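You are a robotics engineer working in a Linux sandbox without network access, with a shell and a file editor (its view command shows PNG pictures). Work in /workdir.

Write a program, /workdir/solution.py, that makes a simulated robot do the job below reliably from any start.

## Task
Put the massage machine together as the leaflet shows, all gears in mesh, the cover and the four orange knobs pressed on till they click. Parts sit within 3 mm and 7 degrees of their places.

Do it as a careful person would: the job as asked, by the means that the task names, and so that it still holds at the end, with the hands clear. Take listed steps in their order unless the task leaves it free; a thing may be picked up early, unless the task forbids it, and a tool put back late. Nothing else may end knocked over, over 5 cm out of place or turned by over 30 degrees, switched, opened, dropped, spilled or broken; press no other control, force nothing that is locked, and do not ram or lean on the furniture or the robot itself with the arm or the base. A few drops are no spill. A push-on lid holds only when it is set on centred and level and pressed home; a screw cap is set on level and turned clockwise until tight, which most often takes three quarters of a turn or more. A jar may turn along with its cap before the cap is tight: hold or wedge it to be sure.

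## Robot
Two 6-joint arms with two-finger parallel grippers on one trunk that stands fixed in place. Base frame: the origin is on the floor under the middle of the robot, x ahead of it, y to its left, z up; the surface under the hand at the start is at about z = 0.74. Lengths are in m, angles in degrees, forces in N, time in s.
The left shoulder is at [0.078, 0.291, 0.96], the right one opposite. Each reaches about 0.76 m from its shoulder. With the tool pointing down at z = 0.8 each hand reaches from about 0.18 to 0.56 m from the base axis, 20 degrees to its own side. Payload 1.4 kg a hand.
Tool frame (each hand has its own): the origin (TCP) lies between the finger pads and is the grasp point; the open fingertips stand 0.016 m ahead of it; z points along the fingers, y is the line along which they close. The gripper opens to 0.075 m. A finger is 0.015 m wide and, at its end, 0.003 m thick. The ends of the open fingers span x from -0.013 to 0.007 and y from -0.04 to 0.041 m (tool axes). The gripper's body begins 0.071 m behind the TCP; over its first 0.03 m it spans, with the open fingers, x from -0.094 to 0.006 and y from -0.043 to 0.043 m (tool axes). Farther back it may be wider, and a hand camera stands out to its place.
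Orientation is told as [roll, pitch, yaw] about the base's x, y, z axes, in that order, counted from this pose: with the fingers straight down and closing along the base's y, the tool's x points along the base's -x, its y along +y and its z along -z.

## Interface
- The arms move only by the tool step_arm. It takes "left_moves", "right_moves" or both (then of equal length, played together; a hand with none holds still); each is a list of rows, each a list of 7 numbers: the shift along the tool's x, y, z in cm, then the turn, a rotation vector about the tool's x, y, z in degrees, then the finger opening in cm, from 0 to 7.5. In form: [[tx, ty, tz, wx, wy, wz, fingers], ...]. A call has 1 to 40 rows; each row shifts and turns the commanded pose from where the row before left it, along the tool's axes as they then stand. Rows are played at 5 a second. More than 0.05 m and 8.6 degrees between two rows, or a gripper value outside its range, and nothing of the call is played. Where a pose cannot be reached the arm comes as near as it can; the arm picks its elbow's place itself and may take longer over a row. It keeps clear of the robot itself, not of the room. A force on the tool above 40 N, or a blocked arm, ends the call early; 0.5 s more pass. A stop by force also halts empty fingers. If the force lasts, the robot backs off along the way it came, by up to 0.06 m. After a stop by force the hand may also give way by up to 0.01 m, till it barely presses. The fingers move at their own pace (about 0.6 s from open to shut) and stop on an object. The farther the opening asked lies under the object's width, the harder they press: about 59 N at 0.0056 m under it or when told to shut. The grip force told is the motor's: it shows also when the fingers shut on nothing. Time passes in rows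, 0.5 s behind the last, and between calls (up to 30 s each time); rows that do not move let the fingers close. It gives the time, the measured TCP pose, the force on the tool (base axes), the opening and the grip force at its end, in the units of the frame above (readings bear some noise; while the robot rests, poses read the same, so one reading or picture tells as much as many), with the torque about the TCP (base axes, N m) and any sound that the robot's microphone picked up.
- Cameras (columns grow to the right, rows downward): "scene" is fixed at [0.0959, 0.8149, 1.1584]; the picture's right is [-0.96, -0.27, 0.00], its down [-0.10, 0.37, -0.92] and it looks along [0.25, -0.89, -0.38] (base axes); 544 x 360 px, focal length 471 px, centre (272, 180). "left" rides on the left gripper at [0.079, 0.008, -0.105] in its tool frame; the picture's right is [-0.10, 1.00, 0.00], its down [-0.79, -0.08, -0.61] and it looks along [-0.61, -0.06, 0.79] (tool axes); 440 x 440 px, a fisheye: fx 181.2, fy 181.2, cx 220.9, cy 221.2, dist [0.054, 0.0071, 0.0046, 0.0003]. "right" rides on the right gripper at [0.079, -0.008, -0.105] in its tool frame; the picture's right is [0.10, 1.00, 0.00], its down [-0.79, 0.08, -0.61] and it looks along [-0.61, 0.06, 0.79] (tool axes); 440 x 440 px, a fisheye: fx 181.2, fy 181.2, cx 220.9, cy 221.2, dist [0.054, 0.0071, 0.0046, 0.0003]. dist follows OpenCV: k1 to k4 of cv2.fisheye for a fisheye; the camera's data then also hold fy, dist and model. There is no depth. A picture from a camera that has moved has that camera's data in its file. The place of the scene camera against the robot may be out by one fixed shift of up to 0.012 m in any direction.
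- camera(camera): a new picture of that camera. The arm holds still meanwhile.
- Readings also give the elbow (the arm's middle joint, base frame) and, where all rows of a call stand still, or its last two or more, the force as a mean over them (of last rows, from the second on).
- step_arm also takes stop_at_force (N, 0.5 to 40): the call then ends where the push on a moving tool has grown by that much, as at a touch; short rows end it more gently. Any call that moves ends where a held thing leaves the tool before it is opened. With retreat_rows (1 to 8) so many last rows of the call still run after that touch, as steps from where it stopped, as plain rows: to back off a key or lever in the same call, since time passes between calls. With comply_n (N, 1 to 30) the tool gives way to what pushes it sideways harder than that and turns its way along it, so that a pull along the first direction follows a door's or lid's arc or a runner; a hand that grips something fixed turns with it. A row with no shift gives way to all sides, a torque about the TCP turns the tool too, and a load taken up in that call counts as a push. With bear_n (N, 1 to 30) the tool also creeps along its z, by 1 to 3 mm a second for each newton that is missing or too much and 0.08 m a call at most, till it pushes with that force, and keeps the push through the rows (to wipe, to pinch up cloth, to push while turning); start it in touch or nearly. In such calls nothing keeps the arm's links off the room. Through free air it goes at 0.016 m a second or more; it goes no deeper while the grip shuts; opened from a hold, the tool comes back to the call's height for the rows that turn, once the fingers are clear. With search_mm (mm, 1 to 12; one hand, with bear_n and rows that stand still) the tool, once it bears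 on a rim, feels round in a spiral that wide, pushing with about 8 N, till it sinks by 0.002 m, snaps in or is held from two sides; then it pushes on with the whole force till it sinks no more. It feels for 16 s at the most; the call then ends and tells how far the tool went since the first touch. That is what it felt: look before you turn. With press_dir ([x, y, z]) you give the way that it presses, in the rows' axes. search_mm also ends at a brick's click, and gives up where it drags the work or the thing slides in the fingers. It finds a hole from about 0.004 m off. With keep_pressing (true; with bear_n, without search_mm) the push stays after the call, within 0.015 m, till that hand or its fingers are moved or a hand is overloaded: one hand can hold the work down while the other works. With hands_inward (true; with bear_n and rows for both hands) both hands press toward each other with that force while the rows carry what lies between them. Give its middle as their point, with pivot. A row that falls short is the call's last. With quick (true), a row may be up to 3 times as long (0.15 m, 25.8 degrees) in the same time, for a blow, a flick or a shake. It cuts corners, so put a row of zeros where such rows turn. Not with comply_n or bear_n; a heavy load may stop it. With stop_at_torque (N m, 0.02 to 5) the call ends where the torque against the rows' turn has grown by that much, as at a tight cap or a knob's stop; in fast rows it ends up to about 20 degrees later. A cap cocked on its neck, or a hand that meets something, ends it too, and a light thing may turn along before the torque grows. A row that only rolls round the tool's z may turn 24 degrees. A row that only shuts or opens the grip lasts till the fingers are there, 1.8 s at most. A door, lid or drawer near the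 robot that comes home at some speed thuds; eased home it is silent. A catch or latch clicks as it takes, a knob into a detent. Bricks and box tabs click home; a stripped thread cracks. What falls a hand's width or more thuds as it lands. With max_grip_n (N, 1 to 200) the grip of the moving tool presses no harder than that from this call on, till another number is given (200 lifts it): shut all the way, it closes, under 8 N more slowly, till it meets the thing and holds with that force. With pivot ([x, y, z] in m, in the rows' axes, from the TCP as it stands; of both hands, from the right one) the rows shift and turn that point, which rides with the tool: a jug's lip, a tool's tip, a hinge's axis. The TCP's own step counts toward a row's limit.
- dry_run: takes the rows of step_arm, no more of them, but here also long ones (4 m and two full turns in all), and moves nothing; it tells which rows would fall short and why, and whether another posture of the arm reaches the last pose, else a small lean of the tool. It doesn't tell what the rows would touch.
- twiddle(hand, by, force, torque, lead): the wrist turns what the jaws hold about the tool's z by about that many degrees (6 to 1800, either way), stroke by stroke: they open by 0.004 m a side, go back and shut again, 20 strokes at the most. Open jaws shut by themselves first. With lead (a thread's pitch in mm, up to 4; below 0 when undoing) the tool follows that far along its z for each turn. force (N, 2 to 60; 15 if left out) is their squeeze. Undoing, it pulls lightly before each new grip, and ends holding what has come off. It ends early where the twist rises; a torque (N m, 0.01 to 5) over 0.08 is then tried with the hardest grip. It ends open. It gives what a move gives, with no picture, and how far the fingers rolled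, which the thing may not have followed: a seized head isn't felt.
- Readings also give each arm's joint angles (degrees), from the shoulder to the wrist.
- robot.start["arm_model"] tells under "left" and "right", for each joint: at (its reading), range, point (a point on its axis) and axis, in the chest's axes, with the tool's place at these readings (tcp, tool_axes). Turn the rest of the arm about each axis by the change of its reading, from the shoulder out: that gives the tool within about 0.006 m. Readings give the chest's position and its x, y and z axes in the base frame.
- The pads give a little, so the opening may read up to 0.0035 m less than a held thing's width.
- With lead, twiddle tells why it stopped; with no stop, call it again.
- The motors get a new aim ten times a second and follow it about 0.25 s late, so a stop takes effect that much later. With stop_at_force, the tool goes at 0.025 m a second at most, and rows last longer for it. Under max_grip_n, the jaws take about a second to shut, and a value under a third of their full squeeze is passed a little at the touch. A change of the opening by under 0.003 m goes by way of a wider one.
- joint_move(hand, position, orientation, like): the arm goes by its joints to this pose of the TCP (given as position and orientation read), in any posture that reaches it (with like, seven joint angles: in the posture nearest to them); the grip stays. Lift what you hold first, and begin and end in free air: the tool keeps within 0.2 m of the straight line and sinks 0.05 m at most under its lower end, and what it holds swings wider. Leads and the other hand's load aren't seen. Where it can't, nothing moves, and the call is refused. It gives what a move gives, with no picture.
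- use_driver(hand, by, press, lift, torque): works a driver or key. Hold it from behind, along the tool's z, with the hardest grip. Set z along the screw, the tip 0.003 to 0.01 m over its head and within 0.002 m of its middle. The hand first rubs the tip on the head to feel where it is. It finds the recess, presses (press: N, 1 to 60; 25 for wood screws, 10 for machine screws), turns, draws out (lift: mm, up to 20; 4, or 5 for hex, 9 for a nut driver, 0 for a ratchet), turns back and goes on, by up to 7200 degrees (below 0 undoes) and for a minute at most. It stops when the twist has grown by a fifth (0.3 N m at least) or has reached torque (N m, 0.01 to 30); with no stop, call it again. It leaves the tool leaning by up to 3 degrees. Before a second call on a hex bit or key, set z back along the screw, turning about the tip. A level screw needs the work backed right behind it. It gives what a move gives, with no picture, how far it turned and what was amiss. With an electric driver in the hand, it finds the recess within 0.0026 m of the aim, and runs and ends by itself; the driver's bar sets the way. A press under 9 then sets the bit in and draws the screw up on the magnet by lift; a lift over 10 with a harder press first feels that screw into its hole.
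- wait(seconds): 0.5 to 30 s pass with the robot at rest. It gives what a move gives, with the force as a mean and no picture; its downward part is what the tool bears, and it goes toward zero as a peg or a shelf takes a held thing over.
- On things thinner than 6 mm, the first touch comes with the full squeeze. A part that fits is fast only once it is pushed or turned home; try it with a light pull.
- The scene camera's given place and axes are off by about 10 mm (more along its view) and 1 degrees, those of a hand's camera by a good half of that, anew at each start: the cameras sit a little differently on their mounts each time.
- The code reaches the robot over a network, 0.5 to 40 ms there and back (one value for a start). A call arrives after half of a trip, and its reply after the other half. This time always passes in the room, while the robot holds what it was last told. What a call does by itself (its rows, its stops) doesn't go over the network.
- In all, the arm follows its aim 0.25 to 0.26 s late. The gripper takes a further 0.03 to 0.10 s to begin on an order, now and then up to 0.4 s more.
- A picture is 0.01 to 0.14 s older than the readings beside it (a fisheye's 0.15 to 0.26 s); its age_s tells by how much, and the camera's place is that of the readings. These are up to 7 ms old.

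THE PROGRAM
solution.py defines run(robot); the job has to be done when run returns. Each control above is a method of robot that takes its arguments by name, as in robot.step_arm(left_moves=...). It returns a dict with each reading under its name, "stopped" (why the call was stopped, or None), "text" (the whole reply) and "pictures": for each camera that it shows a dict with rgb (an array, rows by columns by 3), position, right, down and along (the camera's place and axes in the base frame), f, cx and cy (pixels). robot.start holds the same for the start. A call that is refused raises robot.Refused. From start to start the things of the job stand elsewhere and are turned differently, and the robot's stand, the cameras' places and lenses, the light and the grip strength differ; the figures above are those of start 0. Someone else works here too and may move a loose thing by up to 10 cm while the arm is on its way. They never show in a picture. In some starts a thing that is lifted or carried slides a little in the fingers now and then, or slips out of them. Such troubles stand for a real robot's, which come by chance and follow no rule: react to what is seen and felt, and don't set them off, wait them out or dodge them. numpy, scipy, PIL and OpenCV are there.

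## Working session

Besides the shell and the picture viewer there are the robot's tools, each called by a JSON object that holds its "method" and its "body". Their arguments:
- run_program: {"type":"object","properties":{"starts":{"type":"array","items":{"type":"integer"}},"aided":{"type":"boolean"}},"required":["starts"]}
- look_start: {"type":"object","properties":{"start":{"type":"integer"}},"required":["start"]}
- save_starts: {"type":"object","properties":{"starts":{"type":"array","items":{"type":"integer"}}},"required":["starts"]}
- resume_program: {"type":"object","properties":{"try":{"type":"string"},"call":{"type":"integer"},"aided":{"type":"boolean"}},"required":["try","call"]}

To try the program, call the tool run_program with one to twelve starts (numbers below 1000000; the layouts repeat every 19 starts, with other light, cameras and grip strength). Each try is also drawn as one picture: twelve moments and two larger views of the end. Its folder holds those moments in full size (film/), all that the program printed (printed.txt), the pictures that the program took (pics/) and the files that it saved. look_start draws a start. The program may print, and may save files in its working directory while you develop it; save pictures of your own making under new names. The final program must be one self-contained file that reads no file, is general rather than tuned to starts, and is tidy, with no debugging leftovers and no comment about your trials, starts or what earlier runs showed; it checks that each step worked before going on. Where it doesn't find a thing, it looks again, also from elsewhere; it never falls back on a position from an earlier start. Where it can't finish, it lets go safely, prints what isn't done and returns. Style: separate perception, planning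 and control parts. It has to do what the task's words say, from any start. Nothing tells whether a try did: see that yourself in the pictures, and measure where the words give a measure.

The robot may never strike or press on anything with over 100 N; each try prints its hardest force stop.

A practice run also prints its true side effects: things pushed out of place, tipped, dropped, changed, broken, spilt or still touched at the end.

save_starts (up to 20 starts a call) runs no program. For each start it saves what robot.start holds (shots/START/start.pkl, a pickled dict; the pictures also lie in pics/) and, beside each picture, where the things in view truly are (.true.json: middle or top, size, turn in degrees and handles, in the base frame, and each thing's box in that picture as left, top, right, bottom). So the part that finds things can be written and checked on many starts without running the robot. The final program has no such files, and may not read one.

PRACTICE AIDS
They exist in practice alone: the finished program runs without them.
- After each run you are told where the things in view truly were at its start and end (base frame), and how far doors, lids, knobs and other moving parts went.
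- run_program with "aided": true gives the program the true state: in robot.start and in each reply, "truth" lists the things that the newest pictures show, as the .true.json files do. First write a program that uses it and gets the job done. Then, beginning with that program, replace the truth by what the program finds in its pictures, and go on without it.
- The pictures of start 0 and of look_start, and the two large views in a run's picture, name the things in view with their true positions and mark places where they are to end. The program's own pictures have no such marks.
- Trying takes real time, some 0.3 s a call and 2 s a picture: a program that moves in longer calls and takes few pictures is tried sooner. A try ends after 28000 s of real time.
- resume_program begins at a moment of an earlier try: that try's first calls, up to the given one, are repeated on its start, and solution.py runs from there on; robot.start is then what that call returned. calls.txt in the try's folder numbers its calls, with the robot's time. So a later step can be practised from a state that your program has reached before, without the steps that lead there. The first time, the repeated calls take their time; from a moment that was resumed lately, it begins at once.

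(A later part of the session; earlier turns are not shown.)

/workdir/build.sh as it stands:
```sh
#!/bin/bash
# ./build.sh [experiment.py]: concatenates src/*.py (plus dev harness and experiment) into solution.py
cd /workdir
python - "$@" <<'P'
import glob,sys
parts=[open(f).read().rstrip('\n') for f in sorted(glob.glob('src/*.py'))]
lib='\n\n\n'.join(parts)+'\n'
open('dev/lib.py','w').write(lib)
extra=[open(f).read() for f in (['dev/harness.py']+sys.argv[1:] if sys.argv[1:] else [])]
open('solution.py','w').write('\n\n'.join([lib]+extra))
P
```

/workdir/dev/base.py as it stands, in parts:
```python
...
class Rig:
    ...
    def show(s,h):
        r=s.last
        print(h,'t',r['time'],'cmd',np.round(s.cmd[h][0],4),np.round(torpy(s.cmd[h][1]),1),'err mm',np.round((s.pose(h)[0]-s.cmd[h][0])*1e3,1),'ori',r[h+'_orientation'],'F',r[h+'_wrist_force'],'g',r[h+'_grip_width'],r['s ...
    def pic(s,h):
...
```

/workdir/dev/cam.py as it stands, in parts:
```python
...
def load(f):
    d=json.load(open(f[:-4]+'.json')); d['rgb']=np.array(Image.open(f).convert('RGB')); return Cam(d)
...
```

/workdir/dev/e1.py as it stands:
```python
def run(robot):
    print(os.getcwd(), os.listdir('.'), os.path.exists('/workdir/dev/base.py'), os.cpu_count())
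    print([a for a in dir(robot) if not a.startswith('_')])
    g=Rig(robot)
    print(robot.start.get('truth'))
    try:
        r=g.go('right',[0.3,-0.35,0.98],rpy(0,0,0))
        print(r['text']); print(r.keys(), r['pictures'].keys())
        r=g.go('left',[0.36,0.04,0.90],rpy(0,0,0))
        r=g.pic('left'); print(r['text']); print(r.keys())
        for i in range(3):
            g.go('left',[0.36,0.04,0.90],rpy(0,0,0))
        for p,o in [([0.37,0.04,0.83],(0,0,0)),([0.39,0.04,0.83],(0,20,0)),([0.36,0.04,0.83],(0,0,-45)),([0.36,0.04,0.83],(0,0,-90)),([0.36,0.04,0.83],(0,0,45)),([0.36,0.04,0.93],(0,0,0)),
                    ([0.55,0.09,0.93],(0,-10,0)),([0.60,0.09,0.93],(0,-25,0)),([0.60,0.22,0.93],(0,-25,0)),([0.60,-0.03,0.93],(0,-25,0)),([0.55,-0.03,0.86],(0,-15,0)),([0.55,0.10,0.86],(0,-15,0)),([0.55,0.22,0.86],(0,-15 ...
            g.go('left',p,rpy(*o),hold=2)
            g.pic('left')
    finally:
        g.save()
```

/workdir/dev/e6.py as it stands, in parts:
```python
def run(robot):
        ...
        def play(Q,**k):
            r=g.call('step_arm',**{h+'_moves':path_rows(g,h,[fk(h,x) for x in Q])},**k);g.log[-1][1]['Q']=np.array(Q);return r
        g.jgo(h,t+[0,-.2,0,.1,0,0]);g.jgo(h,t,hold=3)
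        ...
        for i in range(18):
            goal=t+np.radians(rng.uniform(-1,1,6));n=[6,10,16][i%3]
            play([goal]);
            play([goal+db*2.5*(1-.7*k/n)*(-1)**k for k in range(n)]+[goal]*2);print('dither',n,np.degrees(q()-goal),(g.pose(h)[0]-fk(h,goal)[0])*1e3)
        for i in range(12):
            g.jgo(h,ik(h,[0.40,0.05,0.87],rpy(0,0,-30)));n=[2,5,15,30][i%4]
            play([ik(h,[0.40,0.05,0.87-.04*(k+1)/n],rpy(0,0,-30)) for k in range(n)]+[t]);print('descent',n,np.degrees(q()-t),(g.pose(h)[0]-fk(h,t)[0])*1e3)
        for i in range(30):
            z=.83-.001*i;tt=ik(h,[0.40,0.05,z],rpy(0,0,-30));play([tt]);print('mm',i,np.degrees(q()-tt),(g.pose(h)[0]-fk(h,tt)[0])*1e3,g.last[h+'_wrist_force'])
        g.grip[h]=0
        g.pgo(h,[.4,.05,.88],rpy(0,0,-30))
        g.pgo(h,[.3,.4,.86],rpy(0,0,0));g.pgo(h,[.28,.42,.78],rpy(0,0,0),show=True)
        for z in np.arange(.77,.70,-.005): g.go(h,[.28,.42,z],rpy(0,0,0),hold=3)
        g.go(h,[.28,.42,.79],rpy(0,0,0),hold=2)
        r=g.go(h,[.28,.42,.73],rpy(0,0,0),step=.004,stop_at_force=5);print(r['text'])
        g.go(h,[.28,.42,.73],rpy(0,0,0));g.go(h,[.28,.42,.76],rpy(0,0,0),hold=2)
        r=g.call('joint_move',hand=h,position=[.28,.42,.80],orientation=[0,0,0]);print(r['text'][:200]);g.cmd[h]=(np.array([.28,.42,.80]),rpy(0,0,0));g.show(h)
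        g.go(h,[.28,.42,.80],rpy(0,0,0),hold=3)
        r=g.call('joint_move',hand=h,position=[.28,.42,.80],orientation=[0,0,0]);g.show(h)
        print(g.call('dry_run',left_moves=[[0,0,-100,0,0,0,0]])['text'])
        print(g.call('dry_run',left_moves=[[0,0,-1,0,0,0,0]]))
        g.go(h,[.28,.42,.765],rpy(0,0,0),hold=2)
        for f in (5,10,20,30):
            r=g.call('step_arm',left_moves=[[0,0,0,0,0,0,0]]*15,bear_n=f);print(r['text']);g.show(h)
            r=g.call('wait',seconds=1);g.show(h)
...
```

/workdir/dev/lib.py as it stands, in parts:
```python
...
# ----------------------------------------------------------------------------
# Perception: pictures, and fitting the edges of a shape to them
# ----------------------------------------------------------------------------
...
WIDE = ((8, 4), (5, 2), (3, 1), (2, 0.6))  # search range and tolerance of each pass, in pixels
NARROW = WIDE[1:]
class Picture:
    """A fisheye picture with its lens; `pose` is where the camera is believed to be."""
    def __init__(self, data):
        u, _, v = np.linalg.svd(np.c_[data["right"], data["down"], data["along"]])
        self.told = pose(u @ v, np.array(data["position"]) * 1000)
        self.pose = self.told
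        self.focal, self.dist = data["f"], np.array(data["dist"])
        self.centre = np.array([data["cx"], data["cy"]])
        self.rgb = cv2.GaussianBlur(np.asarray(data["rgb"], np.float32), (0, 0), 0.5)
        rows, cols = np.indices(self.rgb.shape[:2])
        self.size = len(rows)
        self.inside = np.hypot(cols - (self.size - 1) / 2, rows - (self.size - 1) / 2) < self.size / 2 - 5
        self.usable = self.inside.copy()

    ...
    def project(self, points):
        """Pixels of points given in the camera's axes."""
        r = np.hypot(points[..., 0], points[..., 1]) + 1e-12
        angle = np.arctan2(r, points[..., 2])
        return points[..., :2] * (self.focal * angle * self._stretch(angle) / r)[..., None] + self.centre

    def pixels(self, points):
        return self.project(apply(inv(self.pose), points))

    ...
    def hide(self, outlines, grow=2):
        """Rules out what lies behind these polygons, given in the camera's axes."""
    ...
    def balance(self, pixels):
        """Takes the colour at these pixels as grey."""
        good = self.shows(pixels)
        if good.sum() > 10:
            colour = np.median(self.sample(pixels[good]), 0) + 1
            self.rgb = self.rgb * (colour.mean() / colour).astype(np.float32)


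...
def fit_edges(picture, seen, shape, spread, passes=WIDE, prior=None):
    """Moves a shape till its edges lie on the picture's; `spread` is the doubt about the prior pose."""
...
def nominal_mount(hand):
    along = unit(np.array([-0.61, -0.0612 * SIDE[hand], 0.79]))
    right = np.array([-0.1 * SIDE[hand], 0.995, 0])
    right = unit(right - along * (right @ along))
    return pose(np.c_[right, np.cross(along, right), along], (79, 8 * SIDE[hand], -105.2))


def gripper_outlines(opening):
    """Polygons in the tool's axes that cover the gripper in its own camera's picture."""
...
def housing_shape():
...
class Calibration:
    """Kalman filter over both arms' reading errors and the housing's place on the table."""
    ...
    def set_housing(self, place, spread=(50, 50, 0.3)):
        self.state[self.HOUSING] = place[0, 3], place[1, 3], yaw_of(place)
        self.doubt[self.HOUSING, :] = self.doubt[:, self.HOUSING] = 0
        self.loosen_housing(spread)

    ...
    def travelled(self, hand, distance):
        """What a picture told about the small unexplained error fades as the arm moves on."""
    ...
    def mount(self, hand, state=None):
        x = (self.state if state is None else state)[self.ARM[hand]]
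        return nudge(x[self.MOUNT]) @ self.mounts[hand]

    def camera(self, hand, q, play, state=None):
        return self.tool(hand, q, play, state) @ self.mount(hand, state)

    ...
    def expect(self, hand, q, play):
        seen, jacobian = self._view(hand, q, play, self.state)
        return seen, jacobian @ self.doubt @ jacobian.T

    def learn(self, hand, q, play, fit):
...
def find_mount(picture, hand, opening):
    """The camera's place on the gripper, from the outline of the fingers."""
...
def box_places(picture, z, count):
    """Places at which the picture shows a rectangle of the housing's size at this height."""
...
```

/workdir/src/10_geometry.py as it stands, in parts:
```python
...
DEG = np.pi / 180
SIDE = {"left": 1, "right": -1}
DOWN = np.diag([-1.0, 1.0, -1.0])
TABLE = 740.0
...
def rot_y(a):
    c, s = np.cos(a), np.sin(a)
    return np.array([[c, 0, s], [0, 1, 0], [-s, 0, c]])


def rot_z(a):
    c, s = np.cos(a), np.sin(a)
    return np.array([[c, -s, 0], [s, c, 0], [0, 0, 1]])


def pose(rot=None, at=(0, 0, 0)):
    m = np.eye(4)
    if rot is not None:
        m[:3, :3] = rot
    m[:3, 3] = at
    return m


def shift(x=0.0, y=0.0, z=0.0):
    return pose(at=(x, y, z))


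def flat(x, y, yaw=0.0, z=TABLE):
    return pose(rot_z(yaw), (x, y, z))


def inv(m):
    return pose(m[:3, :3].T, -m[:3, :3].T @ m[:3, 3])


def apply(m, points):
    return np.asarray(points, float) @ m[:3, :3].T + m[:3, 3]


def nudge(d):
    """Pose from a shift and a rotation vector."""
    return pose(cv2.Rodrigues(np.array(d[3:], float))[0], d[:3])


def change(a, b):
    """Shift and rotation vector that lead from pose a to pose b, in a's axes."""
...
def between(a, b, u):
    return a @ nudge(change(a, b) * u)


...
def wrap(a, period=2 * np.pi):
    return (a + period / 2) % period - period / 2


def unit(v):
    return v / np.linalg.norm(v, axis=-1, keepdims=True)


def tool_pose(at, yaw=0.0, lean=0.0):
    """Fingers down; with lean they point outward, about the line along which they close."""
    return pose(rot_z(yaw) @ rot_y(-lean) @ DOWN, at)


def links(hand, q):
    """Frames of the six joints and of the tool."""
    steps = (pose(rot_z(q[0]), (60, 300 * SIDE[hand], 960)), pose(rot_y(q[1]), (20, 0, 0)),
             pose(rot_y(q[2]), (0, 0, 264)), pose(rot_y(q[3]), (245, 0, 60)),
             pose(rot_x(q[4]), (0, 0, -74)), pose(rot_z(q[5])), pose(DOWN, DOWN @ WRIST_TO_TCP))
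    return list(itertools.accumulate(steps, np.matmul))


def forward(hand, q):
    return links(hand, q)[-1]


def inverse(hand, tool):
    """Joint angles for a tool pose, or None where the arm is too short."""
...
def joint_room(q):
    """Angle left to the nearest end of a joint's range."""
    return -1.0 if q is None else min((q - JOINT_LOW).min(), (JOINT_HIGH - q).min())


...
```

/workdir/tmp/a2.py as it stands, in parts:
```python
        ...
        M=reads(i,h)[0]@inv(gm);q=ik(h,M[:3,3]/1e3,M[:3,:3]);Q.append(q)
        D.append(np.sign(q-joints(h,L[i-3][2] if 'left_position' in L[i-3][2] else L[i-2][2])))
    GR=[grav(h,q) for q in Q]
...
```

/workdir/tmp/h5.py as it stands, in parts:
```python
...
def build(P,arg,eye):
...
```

```bash
cd /workdir && cat > src/60_control.py <<'E'
# ----------------------------------------------------------------------------
# Control: moving the soft arms to true poses
# ----------------------------------------------------------------------------
STICTION = np.radians([0.3, 1.15, 0.7, 0.8, 0.6, 0.5])  # how far each joint trails its command
SLACK = np.radians([0.15, 0.08, 0.08, 0.08, 0.08, 0.08])


class Trouble(Exception):
    """A step did not go as planned."""


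class Arm:
    def __init__(self, rig, hand):
        self.rig, self.hand = rig, hand
        self.aim = self.reading()
        self.q = inverse(hand, self.aim)
        self.play = np.zeros(6)
        self.asked_opening = 75.0
        self.told_mounts = []

    def _value(self, name):
        return self.rig.reply[f"{self.hand}_{name}"]

    def reading(self):
        turn = Rotation.from_euler("xyz", self._value("orientation"), degrees=True).as_matrix()
        return pose(turn @ DOWN, np.array(self._value("position")) * 1000)

    @property
    def opening(self):
        return self._value("grip_width") * 1000

    @property
    def force(self):
        return np.array(self.rig.reply.get(f"{self.hand}_mean force", self._value("wrist_force")))

    @property
    def tool(self):
        return self.rig.calibration.tool(self.hand, self.q, self.play)

    def update(self, reading):
        q = inverse(self.hand, reading)
        if q is None:
            return
        way = np.linalg.norm(change(forward(self.hand, self.q), reading) * (1, 1, 1, 150, 150, 150))
        if way > 0.6:
            self.rig.calibration.travelled(self.hand, way)
            self.play = np.clip(self.play + (q - self.q) / SLACK, -1, 1)
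        self.q = q

    def joints(self, tool):
        q = self.rig.calibration.joints(self.hand, tool)
        if joint_room(q) < 0:
            raise Trouble(f"the {self.hand} hand cannot reach there")
        return q

    def run(self, path, **options):
        """Plays joint poses, one a row. Returns why it was stopped early, or None."""
        for first in range(0, len(path), 40):
            rows = []
            for q in path[first:first + 40]:
                target = forward(self.hand, q)
                step = change(self.aim, target)
                rows.append([*(step[:3] / 10).tolist(), *np.degrees(step[3:]).tolist(), self.asked_opening / 10])
                self.aim = target
            reply = self.rig.call("step_arm", **{f"{self.hand}_moves": rows}, **options)
            short = "out of reach" in reply["text"]
            if short or reply["stopped"]:
                self.aim = self.reading()
                if "commanded pose is now the measured one" not in reply["text"]:
                    self.rig.call("joint_move", hand=self.hand, position=self._value("position"),
                                  orientation=self._value("orientation"))
                return reply["stopped"] or "out of reach"
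        return None

    @property
    def aimed(self):
        return inverse(self.hand, self.aim)

    def spaced(self, stations, step=40.0):
        """Rows along straight lines in joint space, easing in and out."""
        stations = [self.aimed] + list(stations)
        dense = np.vstack([np.linspace(a, b, 8, endpoint=False) for a, b in zip(stations, stations[1:])]
                          + [stations[-1]])
        tools = [forward(self.hand, q) for q in dense]
        moves = np.array([change(a, b) for a, b in zip(tools, tools[1:])])
        rows = np.r_[0, np.cumsum(np.maximum(np.linalg.norm(moves[:, :3], axis=1) / step,
                                             np.linalg.norm(moves[:, 3:], axis=1) / (7.5 * DEG)) + 1e-9)]
        count = int(np.ceil(rows[-1])) + (rows[-1] > 1)
        pace = np.ones(count)
        pace[[0, -1]] = 0.5
        marks = np.cumsum(pace) / pace.sum() * rows[-1]
        return list(np.stack([np.interp(marks, rows, column) for column in dense.T], 1))

    def shaken(self, q):
        """Rows that rock the joints free of their friction and come to rest at q."""
        swing = 2.5 * STICTION * (1, -1, 1, 1, 1, 1)
        return [q + swing * (1 - 0.12 * k) * (-1) ** k for k in range(6)] + [q]

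    def move(self, *tools, step=40.0, settle=False, hold=0):
        stations = [self.joints(tool) for tool in tools]
        path = self.spaced(stations, step)
        stop = self.run(path + (self.shaken(path[-1]) if settle else []) + [path[-1]] * hold)
        if stop:
            raise Trouble(f"the {self.hand} hand was stopped: {stop}")

    def straight(self, tool, step=25.0, **options):
        start = self.rig.calibration.tool(self.hand, self.aimed)
        self.move(*[between(start, tool, u) for u in (0.25, 0.5, 0.75, 1)], step=step, **options)

    def grip(self, opening, **options):
        self.asked_opening = float(np.clip(opening, 0, 75))
        self.run([self.aimed] * 2, **options)

    def picture(self):
        picture = Picture(self.rig.call("camera", camera=self.hand)["pictures"][self.hand])
        self.told_mounts.append(change(nominal_mount(self.hand), inv(self.reading()) @ picture.told))
        self.update(picture.told @ inv(nominal_mount(self.hand) @ nudge(np.mean(self.told_mounts, 0))))
        calibration = self.rig.calibration
        picture.pose = calibration.camera(self.hand, self.q, self.play)
        picture.hide([apply(inv(calibration.mount(self.hand)), o) for o in gripper_outlines(self.opening)])
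        return picture


class Rig:
    """The robot with its latest readings."""

    def __init__(self, robot):
        self.robot, self.reply = robot, robot.start
        self.calibration = Calibration()
        self.arms = {hand: Arm(self, hand) for hand in SIDE}

    def call(self, name, **arguments):
        reply = getattr(self.robot, name)(**arguments)
        if "left_position" in reply:
            self.reply = reply
            for arm in self.arms.values():
                arm.update(arm.reading())
        return reply
E
cat > dev/harness.py <<'E'
import pickle, os, time, traceback
np.set_printoptions(precision=2,suppress=True,linewidth=200)
class Logged:
    def __init__(s,robot): s._r=robot; s.start=robot.start; s.Refused=robot.Refused; s.log=[('start',{},robot.start)]; s.notes=[]
    def __getattr__(s,name):
        def f(**k):
            r=getattr(s._r,name)(**k); s.log.append((name,k,r)); return r
        return f
    def note(s,**k): s.notes.append(dict(k,call=len(s.log)-1))
    def save(s): pickle.dump((s.log,s.notes),open('log.pkl','wb'))
def truth(rig,word):
    return [(np.array(t['centre'])*1e3,np.radians(t['yaw'])) for t in rig.robot.start['truth'] if word in t['name']]
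def look_housing(arm,passes=NARROW,shape=None,show=False):
    cal=arm.rig.calibration;p=arm.picture()
    seen,cov=cal.expect(arm.hand,arm.q,arm.play)
    p.balance(p.project(apply(seen,[(x,y,5) for x in range(-80,81,8) for y in range(-50,51,8)])))
    f=fit_edges(p,seen,shape or housing_shape(),cov*4,passes)
    if show: print(arm.hand,'housing',round(f.score,2),f.count,change(seen,f.seen)*[1,1,1,57.3,57.3,57.3])
    if f.score>.4: cal.learn(arm.hand,arm.q,arm.play,f)
    p.pose=cal.camera(arm.hand,arm.q,arm.play)
    arm.rig.robot.note(kind='housing',hand=arm.hand,q=arm.q,play=arm.play,fit=f.__dict__,pose=p.pose,tool=arm.tool)
    return p,f
def park(arm): arm.move(tool_pose((250,400*SIDE[arm.hand],950)))
def quick_cal(rig,n=5):
    cal=rig.calibration;rng=np.random.default_rng(0)
    for h in SIDE:
        cal.mounts[h],sc=find_mount(Picture(rig.robot.start['pictures'][h]),h,75)
    c,a=truth(rig,'housing')[0];cal.set_housing(flat(c[0],c[1],a),(.5,.5,.01))
    park(rig.arms['right'])
    for h in SIDE:
        arm=rig.arms[h];k=0
        while k<n:
            at=c+[rng.uniform(0,80),rng.uniform(-70,70),0];at[2]=rng.uniform(850,900)
            M=tool_pose(at,np.radians(rng.uniform(-60,60)-35*SIDE[h]),np.radians(rng.uniform(0,15)))
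            if joint_room(cal.joints(h,M))<.1: continue
            arm.move(M,hold=2)
            if k==0:
                p=arm.picture();seen,cov=cal.expect(h,arm.q,arm.play)
                F=[fit_edges(p,inv(p.pose)@flat(x,y,a+wrap(b-a,np.pi)),housing_shape(),[30,30,30,.1,.1,.1],((12,6),)+WIDE) for x,y,b in box_places(p,790,8)]
                f=max(F,key=lambda f:f.score*min(f.count,200));print('first',f.score);cal.learn(h,arm.q,arm.play,f)
            else: look_housing(arm,((12,6),)+WIDE if k<3 else WIDE,show=True)
            k+=1
        park(arm)
def run(robot):
    robot=Logged(robot);rig=Rig(robot)
    try: experiment(rig)
    finally: robot.save()
E
cat > dev/x1.py <<'E'
def spheres(h,q):
    L=links(h,q);M=L[-1]
    P=apply(M,[(0,0,8),(-8,0,-10),(-20,0,-35),(-30,0,-80),(-65,0,-80),(-44,0,-130),(-44,0,-170),(87,0,-115),(40,0,-125)]);r=[25,32,40,52,52,45,45,22,25]
    A=np.linspace(L[2][:3,3],L[3][:3,3],6);B=np.linspace(L[1][:3,3],L[2][:3,3],5)
    return np.vstack([P,A,B]),np.r_[r,[50]*11]
def show(rig,a,b,dirs,centre,size):
    cal=rig.calibration;rng=np.random.default_rng(1);s=SIDE[a.hand]
    A=pose(rot_z(-s*70*DEG)@rot_y(-75*DEG)@DOWN,(400,20*s,1010))
    for name,u in dirs:
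        best=None
        for _ in range(6000):
            qa=a.joints(A)+rng.normal(0,1,6)*[.05,.05,.05,.3,.3,.5]
            if joint_room(qa)<.1: continue
            Ma=forward(a.hand,qa);P=apply(Ma,centre);d=rng.uniform(60,130)
            U=Ma[:3,:3]@unit(np.array(u,float))
            v=unit(np.array([rng.uniform(-.5,.5),rng.uniform(-.7,-.2),1]))
            R=Rotation.align_vectors([-U],[v])[0].as_matrix();R=Rotation.from_rotvec(U*rng.uniform(-3.14,3.14)).as_matrix()@R
            qb=inverse(b.hand,pose(R,P+U*d)@inv(cal.mount(b.hand)))
            if joint_room(qb)<.15 or abs(qb[4])>1.1: continue
            (Pa,ra),(Pb,rb)=spheres(a.hand,qa),spheres(b.hand,qb);Pa=np.vstack([Pa,P]);ra=np.r_[ra,size]
            gap=(np.linalg.norm(Pa[:,None]-Pb,axis=-1)-ra[:,None]-rb).min()
            if gap<12 or (Pb[:,2]-rb).min()<830 or (Pa[:,2]-ra).min()<830 or (Pb[:9,0]-rb[:9]).min()<170 or (Pb[:,0]+rb).max()>560: continue
            if best is None or d<best[0]: best=(d,qa,qb)
        if best is None: print('no view',name);continue
        d,qa,qb=best
        try:
            Mb=cal.joints(b.hand,forward(b.hand,qb));back=Mb+[SIDE[b.hand]*.45,0,0,0,0,0]
            a.move(forward(a.hand,qa));r=b.run(b.spaced([back,Mb])+[Mb]*2)
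            p=b.picture();rig.robot.note(kind='show',name=name,pose=p.pose,tool=a.tool,opening=a.opening);print(name,round(d),len(rig.robot.log)-1,r)
            b.run(b.spaced([back]))
        except Trouble as e: print(e)
def experiment(rig):
    cal=rig.calibration
    quick_cal(rig,6)
    a=rig.arms['left'];H=cal.housing
    a.move(tool_pose(apply(H,(0,60,110)),-30*DEG),settle=True);look_housing(a,show=True);t=a.aimed
    for j,st in ((0,.2),(4,.4)):
        d=0
        for k in [1,1,1,1,-1,-1,-1,-1,-1,-1,-1,1,1,1,1,1]:
            d+=k*st*DEG;a.run([t+d*np.eye(6)[j]]*2);p=a.picture();seen,cov=cal.expect('left',a.q,0)
            f=fit_edges(p,seen,housing_shape(),cov*9,NARROW);M=H@inv(f.seen)@inv(cal.mount('left'))
            print('play',j,round(d/DEG,2),(a.q-t)/DEG,(cal.joints('left',M)-a.q)/DEG)
    park(a)
    for word,h,z,w,centre,size,pick in (('motor','left',34,40,(0,0,28),25,0),('idler','left',13,40,(0,0,18),20,1),('drive','left',28,45,(0,0,25),35,1),('disc','left',10,45,(0,0,18),45,1),('knob','left',8,50,(0,0,10),18,2),('battery','right',20,45,(0,0,20),30,0),('cover','right',12,50,(0,0,22),60,0)):
        a=rig.arms[h];b=rig.arms['left' if h=='right' else 'right']
        c,yaw=sorted(truth(rig,word),key=lambda t:np.hypot(t[0][0]-330,t[0][1]-200*SIDE[h]))[0]
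        az=np.arctan2(c[1]-300*SIDE[h],c[0]-60)
        if word=='battery': g=az+wrap(yaw-az,np.pi)
        elif word=='cover': g=az+wrap(yaw+np.pi/2-az,np.pi)
        elif word=='drive': g=az+wrap(yaw-az,np.pi/2)
        elif word=='disc': g=az+wrap(yaw-az,np.pi)
        else: g=az
        lean=10*DEG if word=='battery' else 0
        G=tool_pose((c[0],c[1],TABLE+z+16-6*(word=='knob')),g,lean)
        if word=='knob': G=tool_pose((c[0],c[1],TABLE+24),g)
        print('==',word,c,np.degrees([yaw,g]))
        try:
            a.asked_opening=w;a.move(shift(z=90)@G,shift(z=35)@G,settle=True);p=a.picture();rig.robot.note(kind='pre',name=word,pose=p.pose,tool=a.tool)
            a.straight(shift(z=1)@G,step=15,settle=True);p=a.picture();rig.robot.note(kind='open',name=word,pose=p.pose,tool=a.tool);print('err',change(G,a.tool)[:3])
            a.grip(0);p=a.picture();rig.robot.note(kind='shut',name=word,pose=p.pose,tool=a.tool,opening=a.opening);print('width',a.opening,a._value('finger_force'),a.force,len(rig.robot.log)-1)
            a.straight(shift(z=130)@G,hold=2);p=a.picture();rig.robot.note(kind='held',name=word,pose=p.pose,tool=a.tool,opening=a.opening);print('width',a.opening,a.force)
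            show(rig,a,b,[(word+' under',(0,0,1)),(word+' oblique',(1,0,.8)),(word+' side',(1,0,0.0))] if word!='cover' else [(word+' under',(0,0,1)),(word+' oblique',(1,0,1)),(word+' oblique2',(.5,1,1))],centre,size)
            park(b)
            a.move(shift(z=130)@G);a.straight(shift(z=15)@G,settle=True);a.straight(shift(z=-8)@G,step=8,hold=2);print('down',change(G,a.tool)[:3],a.force)
            a.grip(w);a.straight(shift(z=110)@G)
        except Trouble as e: print(e)
        if word in('knob','cover'): park(a)
E
./build.sh dev/x1.py
```

```text
(no output)
```

{"method": "run_program", "body": {"starts": [3], "aided": true}}

```text
start 3: the program ran to its end; ended at 471 s after 242 calls; force stops 0; side effects: none; picture: runs/009_start3/film.png
truly, at the start (base frame, m): machine housing middle [0.312, 0.049, 0.765], turned -88.0 degrees; gear motor middle [0.435, 0.051, 0.76], turned -83.0 degrees; battery pack middle [0.544, -0.244, 0.757], turned -5.0 degrees; idler gear middle [0.474, 0.216, 0.75], turned -73.0 degrees; drive gear middle [0.463, 0.127, 0.761], turned -75.0 degrees; kneading disc middle [0.352, 0.252, 0.751], turned -90.0 degrees; idler gear middle [0.445, -0.233, 0.75], turned -77.0 degrees; drive gear middle [0.458, -0.144, 0.761], turned -114.0 degrees; kneading disc middle [0.225, 0.304, 0.751], turned -17.0 degrees; massage knob middle [0.537, 0.279, 0.753], turned -67.0 degrees; massage knob middle [0.179, 0.14, 0.753], turned 106.0 degrees; massage knob middle [0.206, 0.213, 0.753], turned 65.0 degrees; massage knob middle [0.188, -0.021, 0.753], turned 20.0 degrees; machine cover middle [0.267, -0.185, 0.752], turned 4.0 degrees; machine leaflet middle [0.642, 0.023, 0.873], turned -84.0 degrees
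truly, at the end (base frame, m): machine housing middle [0.312, 0.049, 0.765], turned -87.0 degrees; gear motor middle [0.42, -0.025, 0.76], turned -84.0 degrees; battery pack middle [0.541, -0.248, 0.757], turned -16.0 degrees; idler gear middle [0.477, 0.211, 0.751], turned -77.0 degrees; drive gear middle [0.465, 0.125, 0.761], turned -74.0 degrees; kneading disc middle [0.36, 0.247, 0.751], turned -92.0 degrees; idler gear middle [0.445, -0.233, 0.75], turned -77.0 degrees; drive gear middle [0.458, -0.144, 0.761], turned -114.0 degrees; kneading disc middle [0.225, 0.304, 0.751], turned -17.0 degrees; massage knob middle [0.537, 0.279, 0.753], turned -67.0 degrees; massage knob middle [0.179, 0.14, 0.753], turned 106.0 degrees; massage knob middle [0.208, 0.213, 0.753], turned 66.0 degrees; massage knob middle [0.188, -0.021, 0.753], turned 20.0 degrees; machine cover middle [0.272, -0.184, 0.752], turned 4.0 degrees; green plug middle [0.409, -0.624, 0.748], turned 1.0 degrees; black plug middle [0.493, -0.626, 0.748], turned 1.0 degrees
.4 [ 0.02  0.44 -0.03  0.04  0.68 -0.07] [-0.09  1.54 -1.88  1.44 -0.08 -0.96]
play 4 0.0 [ 0.07  0.47 -0.04  0.02  0.52 -0.09] [-0.06  1.63 -2.06  1.62 -0.09 -1.07]
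play 4 -0.4 [-0.1   0.42 -0.03  0.08  0.43 -0.03] [-0.03  1.42 -1.73  1.26 -0.   -1.03]
play 4 -0.8 [-0.08  0.35  0.11 -0.06 -0.22 -0.03] [-0.01  1.45 -1.83  1.37  0.02 -1.04]
play 4 -1.2 [-0.13  0.38  0.06 -0.01 -0.28 -0.01] [ 0.01  1.27 -1.57  1.14  0.03 -0.98]
play 4 -0.8 [-0.    0.37  0.07 -0.02 -0.29 -0.05] [-0.09  1.31 -1.65  1.22 -0.01 -0.98]
play 4 -0.4 [-0.05  0.37  0.03 -0.04 -0.23 -0.03] [ 0.04  1.23 -1.48  1.13 -0.2  -1.06]
play 4 0.0 [-0.1   0.35  0.06 -0.    0.01 -0.02] [-0.    1.28 -1.6   1.18 -0.16 -0.93]
play 4 0.4 [ 0.09  0.39 -0.05  0.04  0.01 -0.08] [-0.16  1.41 -1.74  1.33 -0.21 -0.91]
play 4 0.8 [-0.01  0.39 -0.01  0.03  0.49 -0.03] [-0.    1.29 -1.58  1.15 -0.42 -1.11]
== motor [435.  51. 760.] [-83.   -33.58]
err [1.98 1.85 0.52]
width 0.0 43.8 [-2.43  1.73  0.  ] 100
width 0.0 [-14.01   9.35  -6.23]
motor under 61 105 None
motor oblique 66 109 None
motor side 64 113 None
down [-2.65  1.13 -1.03] [ 0.09 -0.06  2.61]
== idler [474. 216. 750.] [-73.   -11.47]
err [-0.48 -2.23 -2.77]
width 14.8 56.9 [ 0.49 -0.28  1.4 ] 126
width 14.8 [-1.34 -0.06 -2.86]
idler under 61 131 None
idler oblique 66 135 None
idler side 64 139 None
down [-3.52 -1.74 -3.68] [ 0.23 -0.06  5.03]
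== drive [463. 127. 761.] [-75.  15.]
err [0.47 0.84 0.14]
width 20.9 57.1 [ 2.15 -0.96  0.07] 152
width 20.5 [-1.52  0.34 -2.36]
drive under 71 157 None
drive oblique 66 161 None
drive side 65 165 None
down [-1.16 -2.2   0.1 ] [ 1.12 -0.61  3.18]
== disc [352. 252. 751.] [-90. -90.]
err [ 0.21  0.92 -1.03]
width 22.0 56.4 [ 0.11 -0.27  0.88] 178
width 21.6 [ 0.13  0.09 -3.5 ]
disc under 85 183 None
disc oblique 96 187 None
no view disc side
down [-2.72  3.14 -0.69] [-2.68  0.16  8.54]
== knob [206. 213. 753.] [ 65.   -30.79]
err [ 1.09 -0.09  1.39]
width 27.0 56.6 [ 0.14  0.02 -0.02] 200
width 27.0 [ 1.12 -0.5  -3.14]
knob under 61 205 None
knob oblique 66 209 None
knob side 64 213 None
down [-1.89 -0.22  2.65] [-1.18  0.75 10.97]
== battery [ 544. -244.  757.] [-5. -5.]
err [-0.92 -2.59 -2.94]
width 21.2 57.3 [ 0.11 -0.11 -0.1 ] 227
the right hand cannot reach there
== cover [ 267. -185.  752.] [ 4. 94.]
err [ 0.67 -2.06 -2.41]
width 21.2 57.0 [ 1.5   1.51 -0.02] 233
width 21.2 [-0.33 -0.04 -4.8 ]
no view cover under
no view cover oblique
no view cover oblique2
down [ 0.56 -1.65 -6.13] [-1.64 -0.47 13.73]
```

```bash
cd /workdir && head -36 runs/009_start3/printed.txt && cat > dev/view.py <<'E'
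import sys;sys.path.insert(0,'/workdir/dev')
from lib import *
import pickle,glob
from PIL import Image
np.set_printoptions(precision=2,suppress=True,linewidth=200)
def loadrun(n): return pickle.load(open(glob.glob(f'/workdir/runs/{n:03d}_*/log.pkl')[0],'rb'))
def pic(L,i,pose=None):
    d=list(L[i][2]['pictures'].values())[0];p=Picture(d);p.raw=d['rgb']
    if pose is not None: p.pose=pose
    return p
def save(a,f='/workdir/tmp/a.png'): Image.fromarray(np.clip(a,0,255).astype(np.uint8)).save(f)
def crop(p,target,half,n=400,up=None):
    z=np.array(target)-p.pose[:3,3];z=unit(z)
    y=-np.array(up,float) if up is not None else p.pose[:3,1]
    x=unit(np.cross(y,z));y=np.cross(z,x)
    u=np.linspace(-half,half,n);U,V=np.meshgrid(u,u)
    uv=p.pixels(np.array(target)+U[...,None]*x+V[...,None]*y).astype(np.float32)
    return cv2.remap(p.raw,uv,None,cv2.INTER_CUBIC)
def grid(ims,w):
    ims=list(ims)+[np.zeros_like(ims[0])]*(-len(ims)%w)
    return np.vstack([np.hstack(ims[i:i+w]) for i in range(0,len(ims),w)])
def zoom(p,c,half,n=400,curves=(),gain=1.3,label=None):
    "raw pixel crop around pixel c with curves (camera-frame points) drawn"
    k=n/(2*half);A=np.array([[k,0,n/2-k*c[0]],[0,k,n/2-k*c[1]]])
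    im=np.clip(cv2.warpAffine(p.raw,A,(n,n),flags=cv2.INTER_CUBIC)*float(gain),0,255).astype(np.uint8)
    for X,col in zip(curves,[(0,255,0),(255,0,255),(0,255,255),(255,255,0)]*9):
        for u in p.project(X)*k+A[:,2]:
            if np.all(np.abs(u)<5000): cv2.circle(im,tuple(np.rint(u*16).astype(int)),12,col,-1,cv2.LINE_AA,4)
    if label: cv2.putText(im,str(label),(3,14),0,.45,(255,255,0),1,cv2.LINE_AA)
    return im
E
cat > tmp/v3.py <<'E'
import sys;sys.path.insert(0,'dev')
from view import *
L,N=loadrun(9)
ims=[]
for n in N:
    if n['kind']=='show' and 'motor' not in n['name']:
        p=pic(L,n['call'],n['pose']);w=n['name'].split()[0]
        ims.append(crop(p,apply(n['tool'],(0,0,dict(idler=18,drive=25,disc=18,knob=10)[w])),dict(idler=28,drive=45,disc=55,knob=24)[w],430)*1.4)
save(grid(ims,3))
E
python tmp/v3.py
```

```text
first 0.3094906810914536
left housing 0.46 353 [-3.61  6.06  1.41  1.59 -1.14  2.91]
left housing 0.51 283 [ 5.08  0.78 -1.38  1.02 -0.93  0.31]
left housing 0.61 372 [-4.19 -1.09  0.23  1.44 -1.64  1.74]
left housing 0.71 360 [ 0.66  0.    1.62  1.32 -1.64  1.66]
left housing 0.68 400 [-0.24 -0.13  0.71  0.83 -0.89  1.15]
first 0.6725844793360856
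right housing 0.71 386 [ 1.08 -1.57  1.03 -0.17  0.39  0.11]
right housing 0.72 395 [ 2.03  3.63  0.01  0.17  0.08 -0.27]
right housing 0.69 346 [ 1.59  1.1  -0.78  0.2   0.16  0.02]
right housing 0.69 381 [ 0.02 -1.17  0.07 -0.33  0.02  0.02]
right housing 0.71 388 [ 0.93 -0.83  0.   -0.42 -0.08  0.22]
left housing 0.64 361 [-3.68  0.36  0.5   0.41 -0.18  0.9 ]
play 0 0.2 [0.02 0.49 0.11 0.   0.01 0.09] [ 0.01  1.15 -1.38  1.15 -0.16 -0.91]
play 0 0.4 [ 0.11  0.46  0.13 -0.   -0.    0.06] [-0.07  1.15 -1.37  1.13 -0.17 -0.91]
play 0 0.6 [ 0.19  0.46  0.09  0.04 -0.03 -0.  ] [-0.15  1.05 -1.2   0.99 -0.09 -0.77]
play 0 0.8 [ 0.57  0.5   0.05  0.06 -0.08  0.01] [-0.    1.28 -1.51  1.23 -0.25 -0.96]
play 0 0.6 [ 0.55  0.51  0.02  0.05 -0.07  0.03] [-0.05  1.36 -1.59  1.32 -0.15 -0.91]
play 0 0.4 [ 0.47  0.49  0.05  0.07 -0.07  0.05] [ 0.03  1.28 -1.5   1.19 -0.17 -0.98]
play 0 0.2 [ 0.31  0.47  0.04  0.02 -0.06  0.01] [ 0.1   1.32 -1.56  1.29 -0.09 -0.9 ]
play 0 0.0 [ 0.23  0.49  0.01  0.04 -0.05  0.04] [ 0.12  1.24 -1.49  1.27 -0.   -0.85]
play 0 -0.2 [ 0.09  0.47  0.02  0.06 -0.07  0.03] [ 0.24  1.11 -1.27  1.04 -0.13 -0.98]
play 0 -0.4 [-0.05  0.44  0.08  0.03 -0.09  0.02] [ 0.18  1.25 -1.5   1.17 -0.07 -0.94]
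play 0 -0.6 [-0.5   0.47 -0.05  0.07 -0.    0.03] [ 0.05  1.32 -1.5   1.21 -0.03 -0.9 ]
play 0 -0.4 [-0.21  0.47  0.02  0.14 -0.11 -0.02] [-0.16  1.28 -1.54  1.11 -0.02 -0.9 ]
play 0 -0.2 [-0.19  0.45  0.05  0.11 -0.07 -0.04] [-0.16  1.57 -1.92  1.4  -0.12 -0.93]
play 0 0.0 [-0.14  0.44  0.03  0.06 -0.05 -0.06] [-0.25  1.37 -1.64  1.28 -0.01 -0.86]
play 0 0.2 [ 0.09  0.46  0.05 -0.02 -0.06 -0.05] [-0.16  1.4  -1.71  1.37 -0.17 -1.  ]
play 0 0.4 [ 0.16  0.44  0.08 -0.02 -0.06 -0.06] [-0.17  1.37 -1.66  1.3  -0.18 -0.99]
play 4 0.4 [ 0.06  0.44  0.04 -0.02  0.04 -0.05] [-0.11  1.43 -1.7   1.36 -0.21 -0.97]
play 4 0.8 [-0.08  0.43  0.02  0.13  0.58 -0.02] [-0.01  1.27 -1.52  1.11 -0.2  -1.02]
play 4 1.2 [ 0.08  0.38  0.07  0.05  0.6  -0.1 ] [-0.09  1.31 -1.55  1.17 -0.3  -0.97]
play 4 1.6 [ 0.02  0.46 -0.01  0.1   1.06 -0.06] [-0.02  1.33 -1.68  1.23 -0.37 -1.09]
play 4 1.2 [-0.03  0.46 -0.07  0.04  1.04 -0.05] [ 0.01  1.2  -1.42  1.13 -0.34 -1.11]
play 4 0.8 [-0.06  0.4   0.03 -0.01  0.96 -0.04] [ 0.01  1.31 -1.59  1.23 -0.21 -1.04]
play 4 0.4 [ 0.02  0.44 -0.03  0.04  0.68 -0.07] [-0.09  1.54 -1.88  1.44 -0.08 -0.96]
```

View /workdir/tmp/a.png

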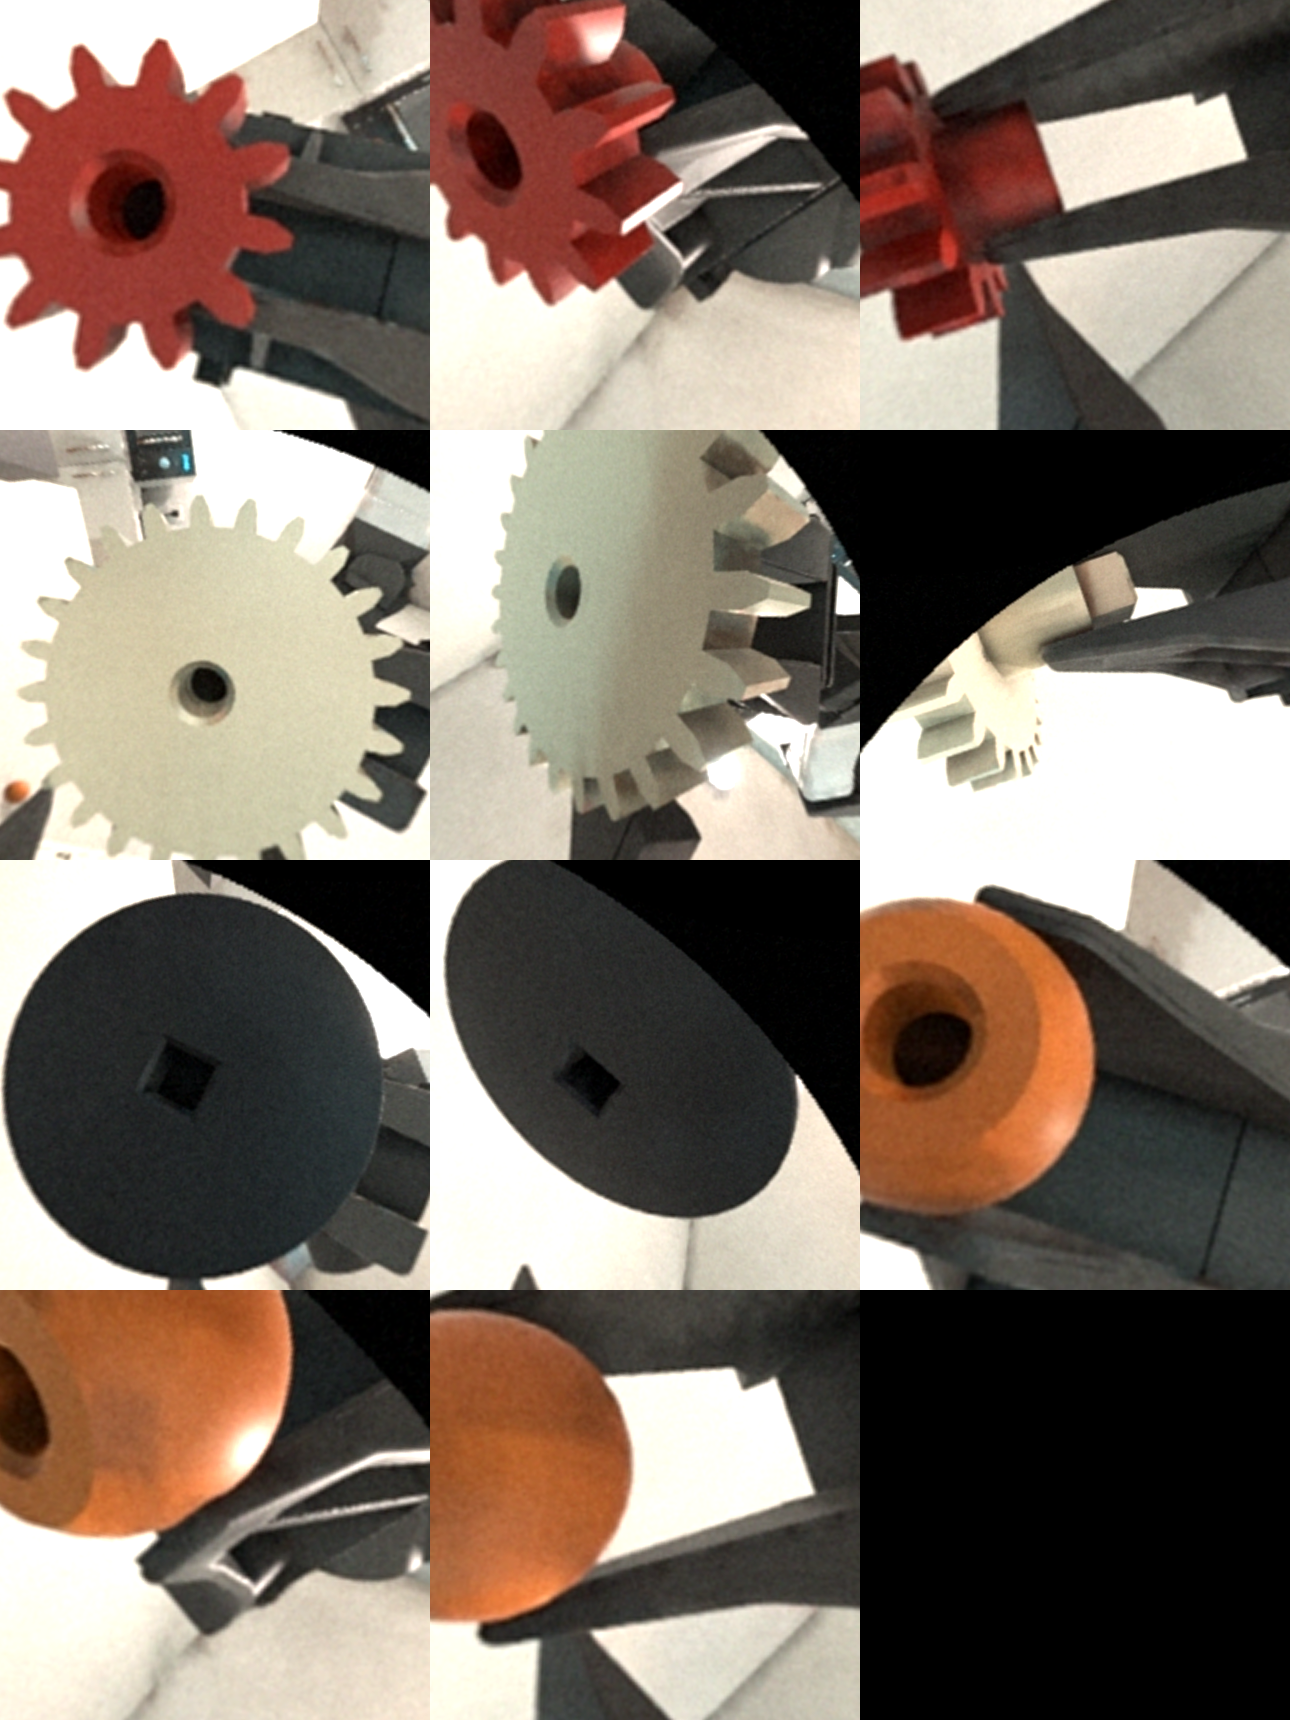

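```bash
cd /workdir
cat > tmp/v3.py <<'E'
import sys;sys.path.insert(0,'dev')
from view import *
L,N=loadrun(9)
ims=[]
for w in ('idler','drive','disc','knob','battery','cover'):
  for k in ('pre','open','held'):
    n=[n for n in N if n['kind']==(k if w!='battery' or k!='held' else 'shut') and n['name']==w][0]
    p=pic(L,n['call'],n['pose']);ims.append(zoom(p,(220,190),200 if w=='cover' else 80,300,label=(w,k,n['call'])))
save(grid(ims,6))
E
python tmp/v3.py
```

```text
(no output)
```

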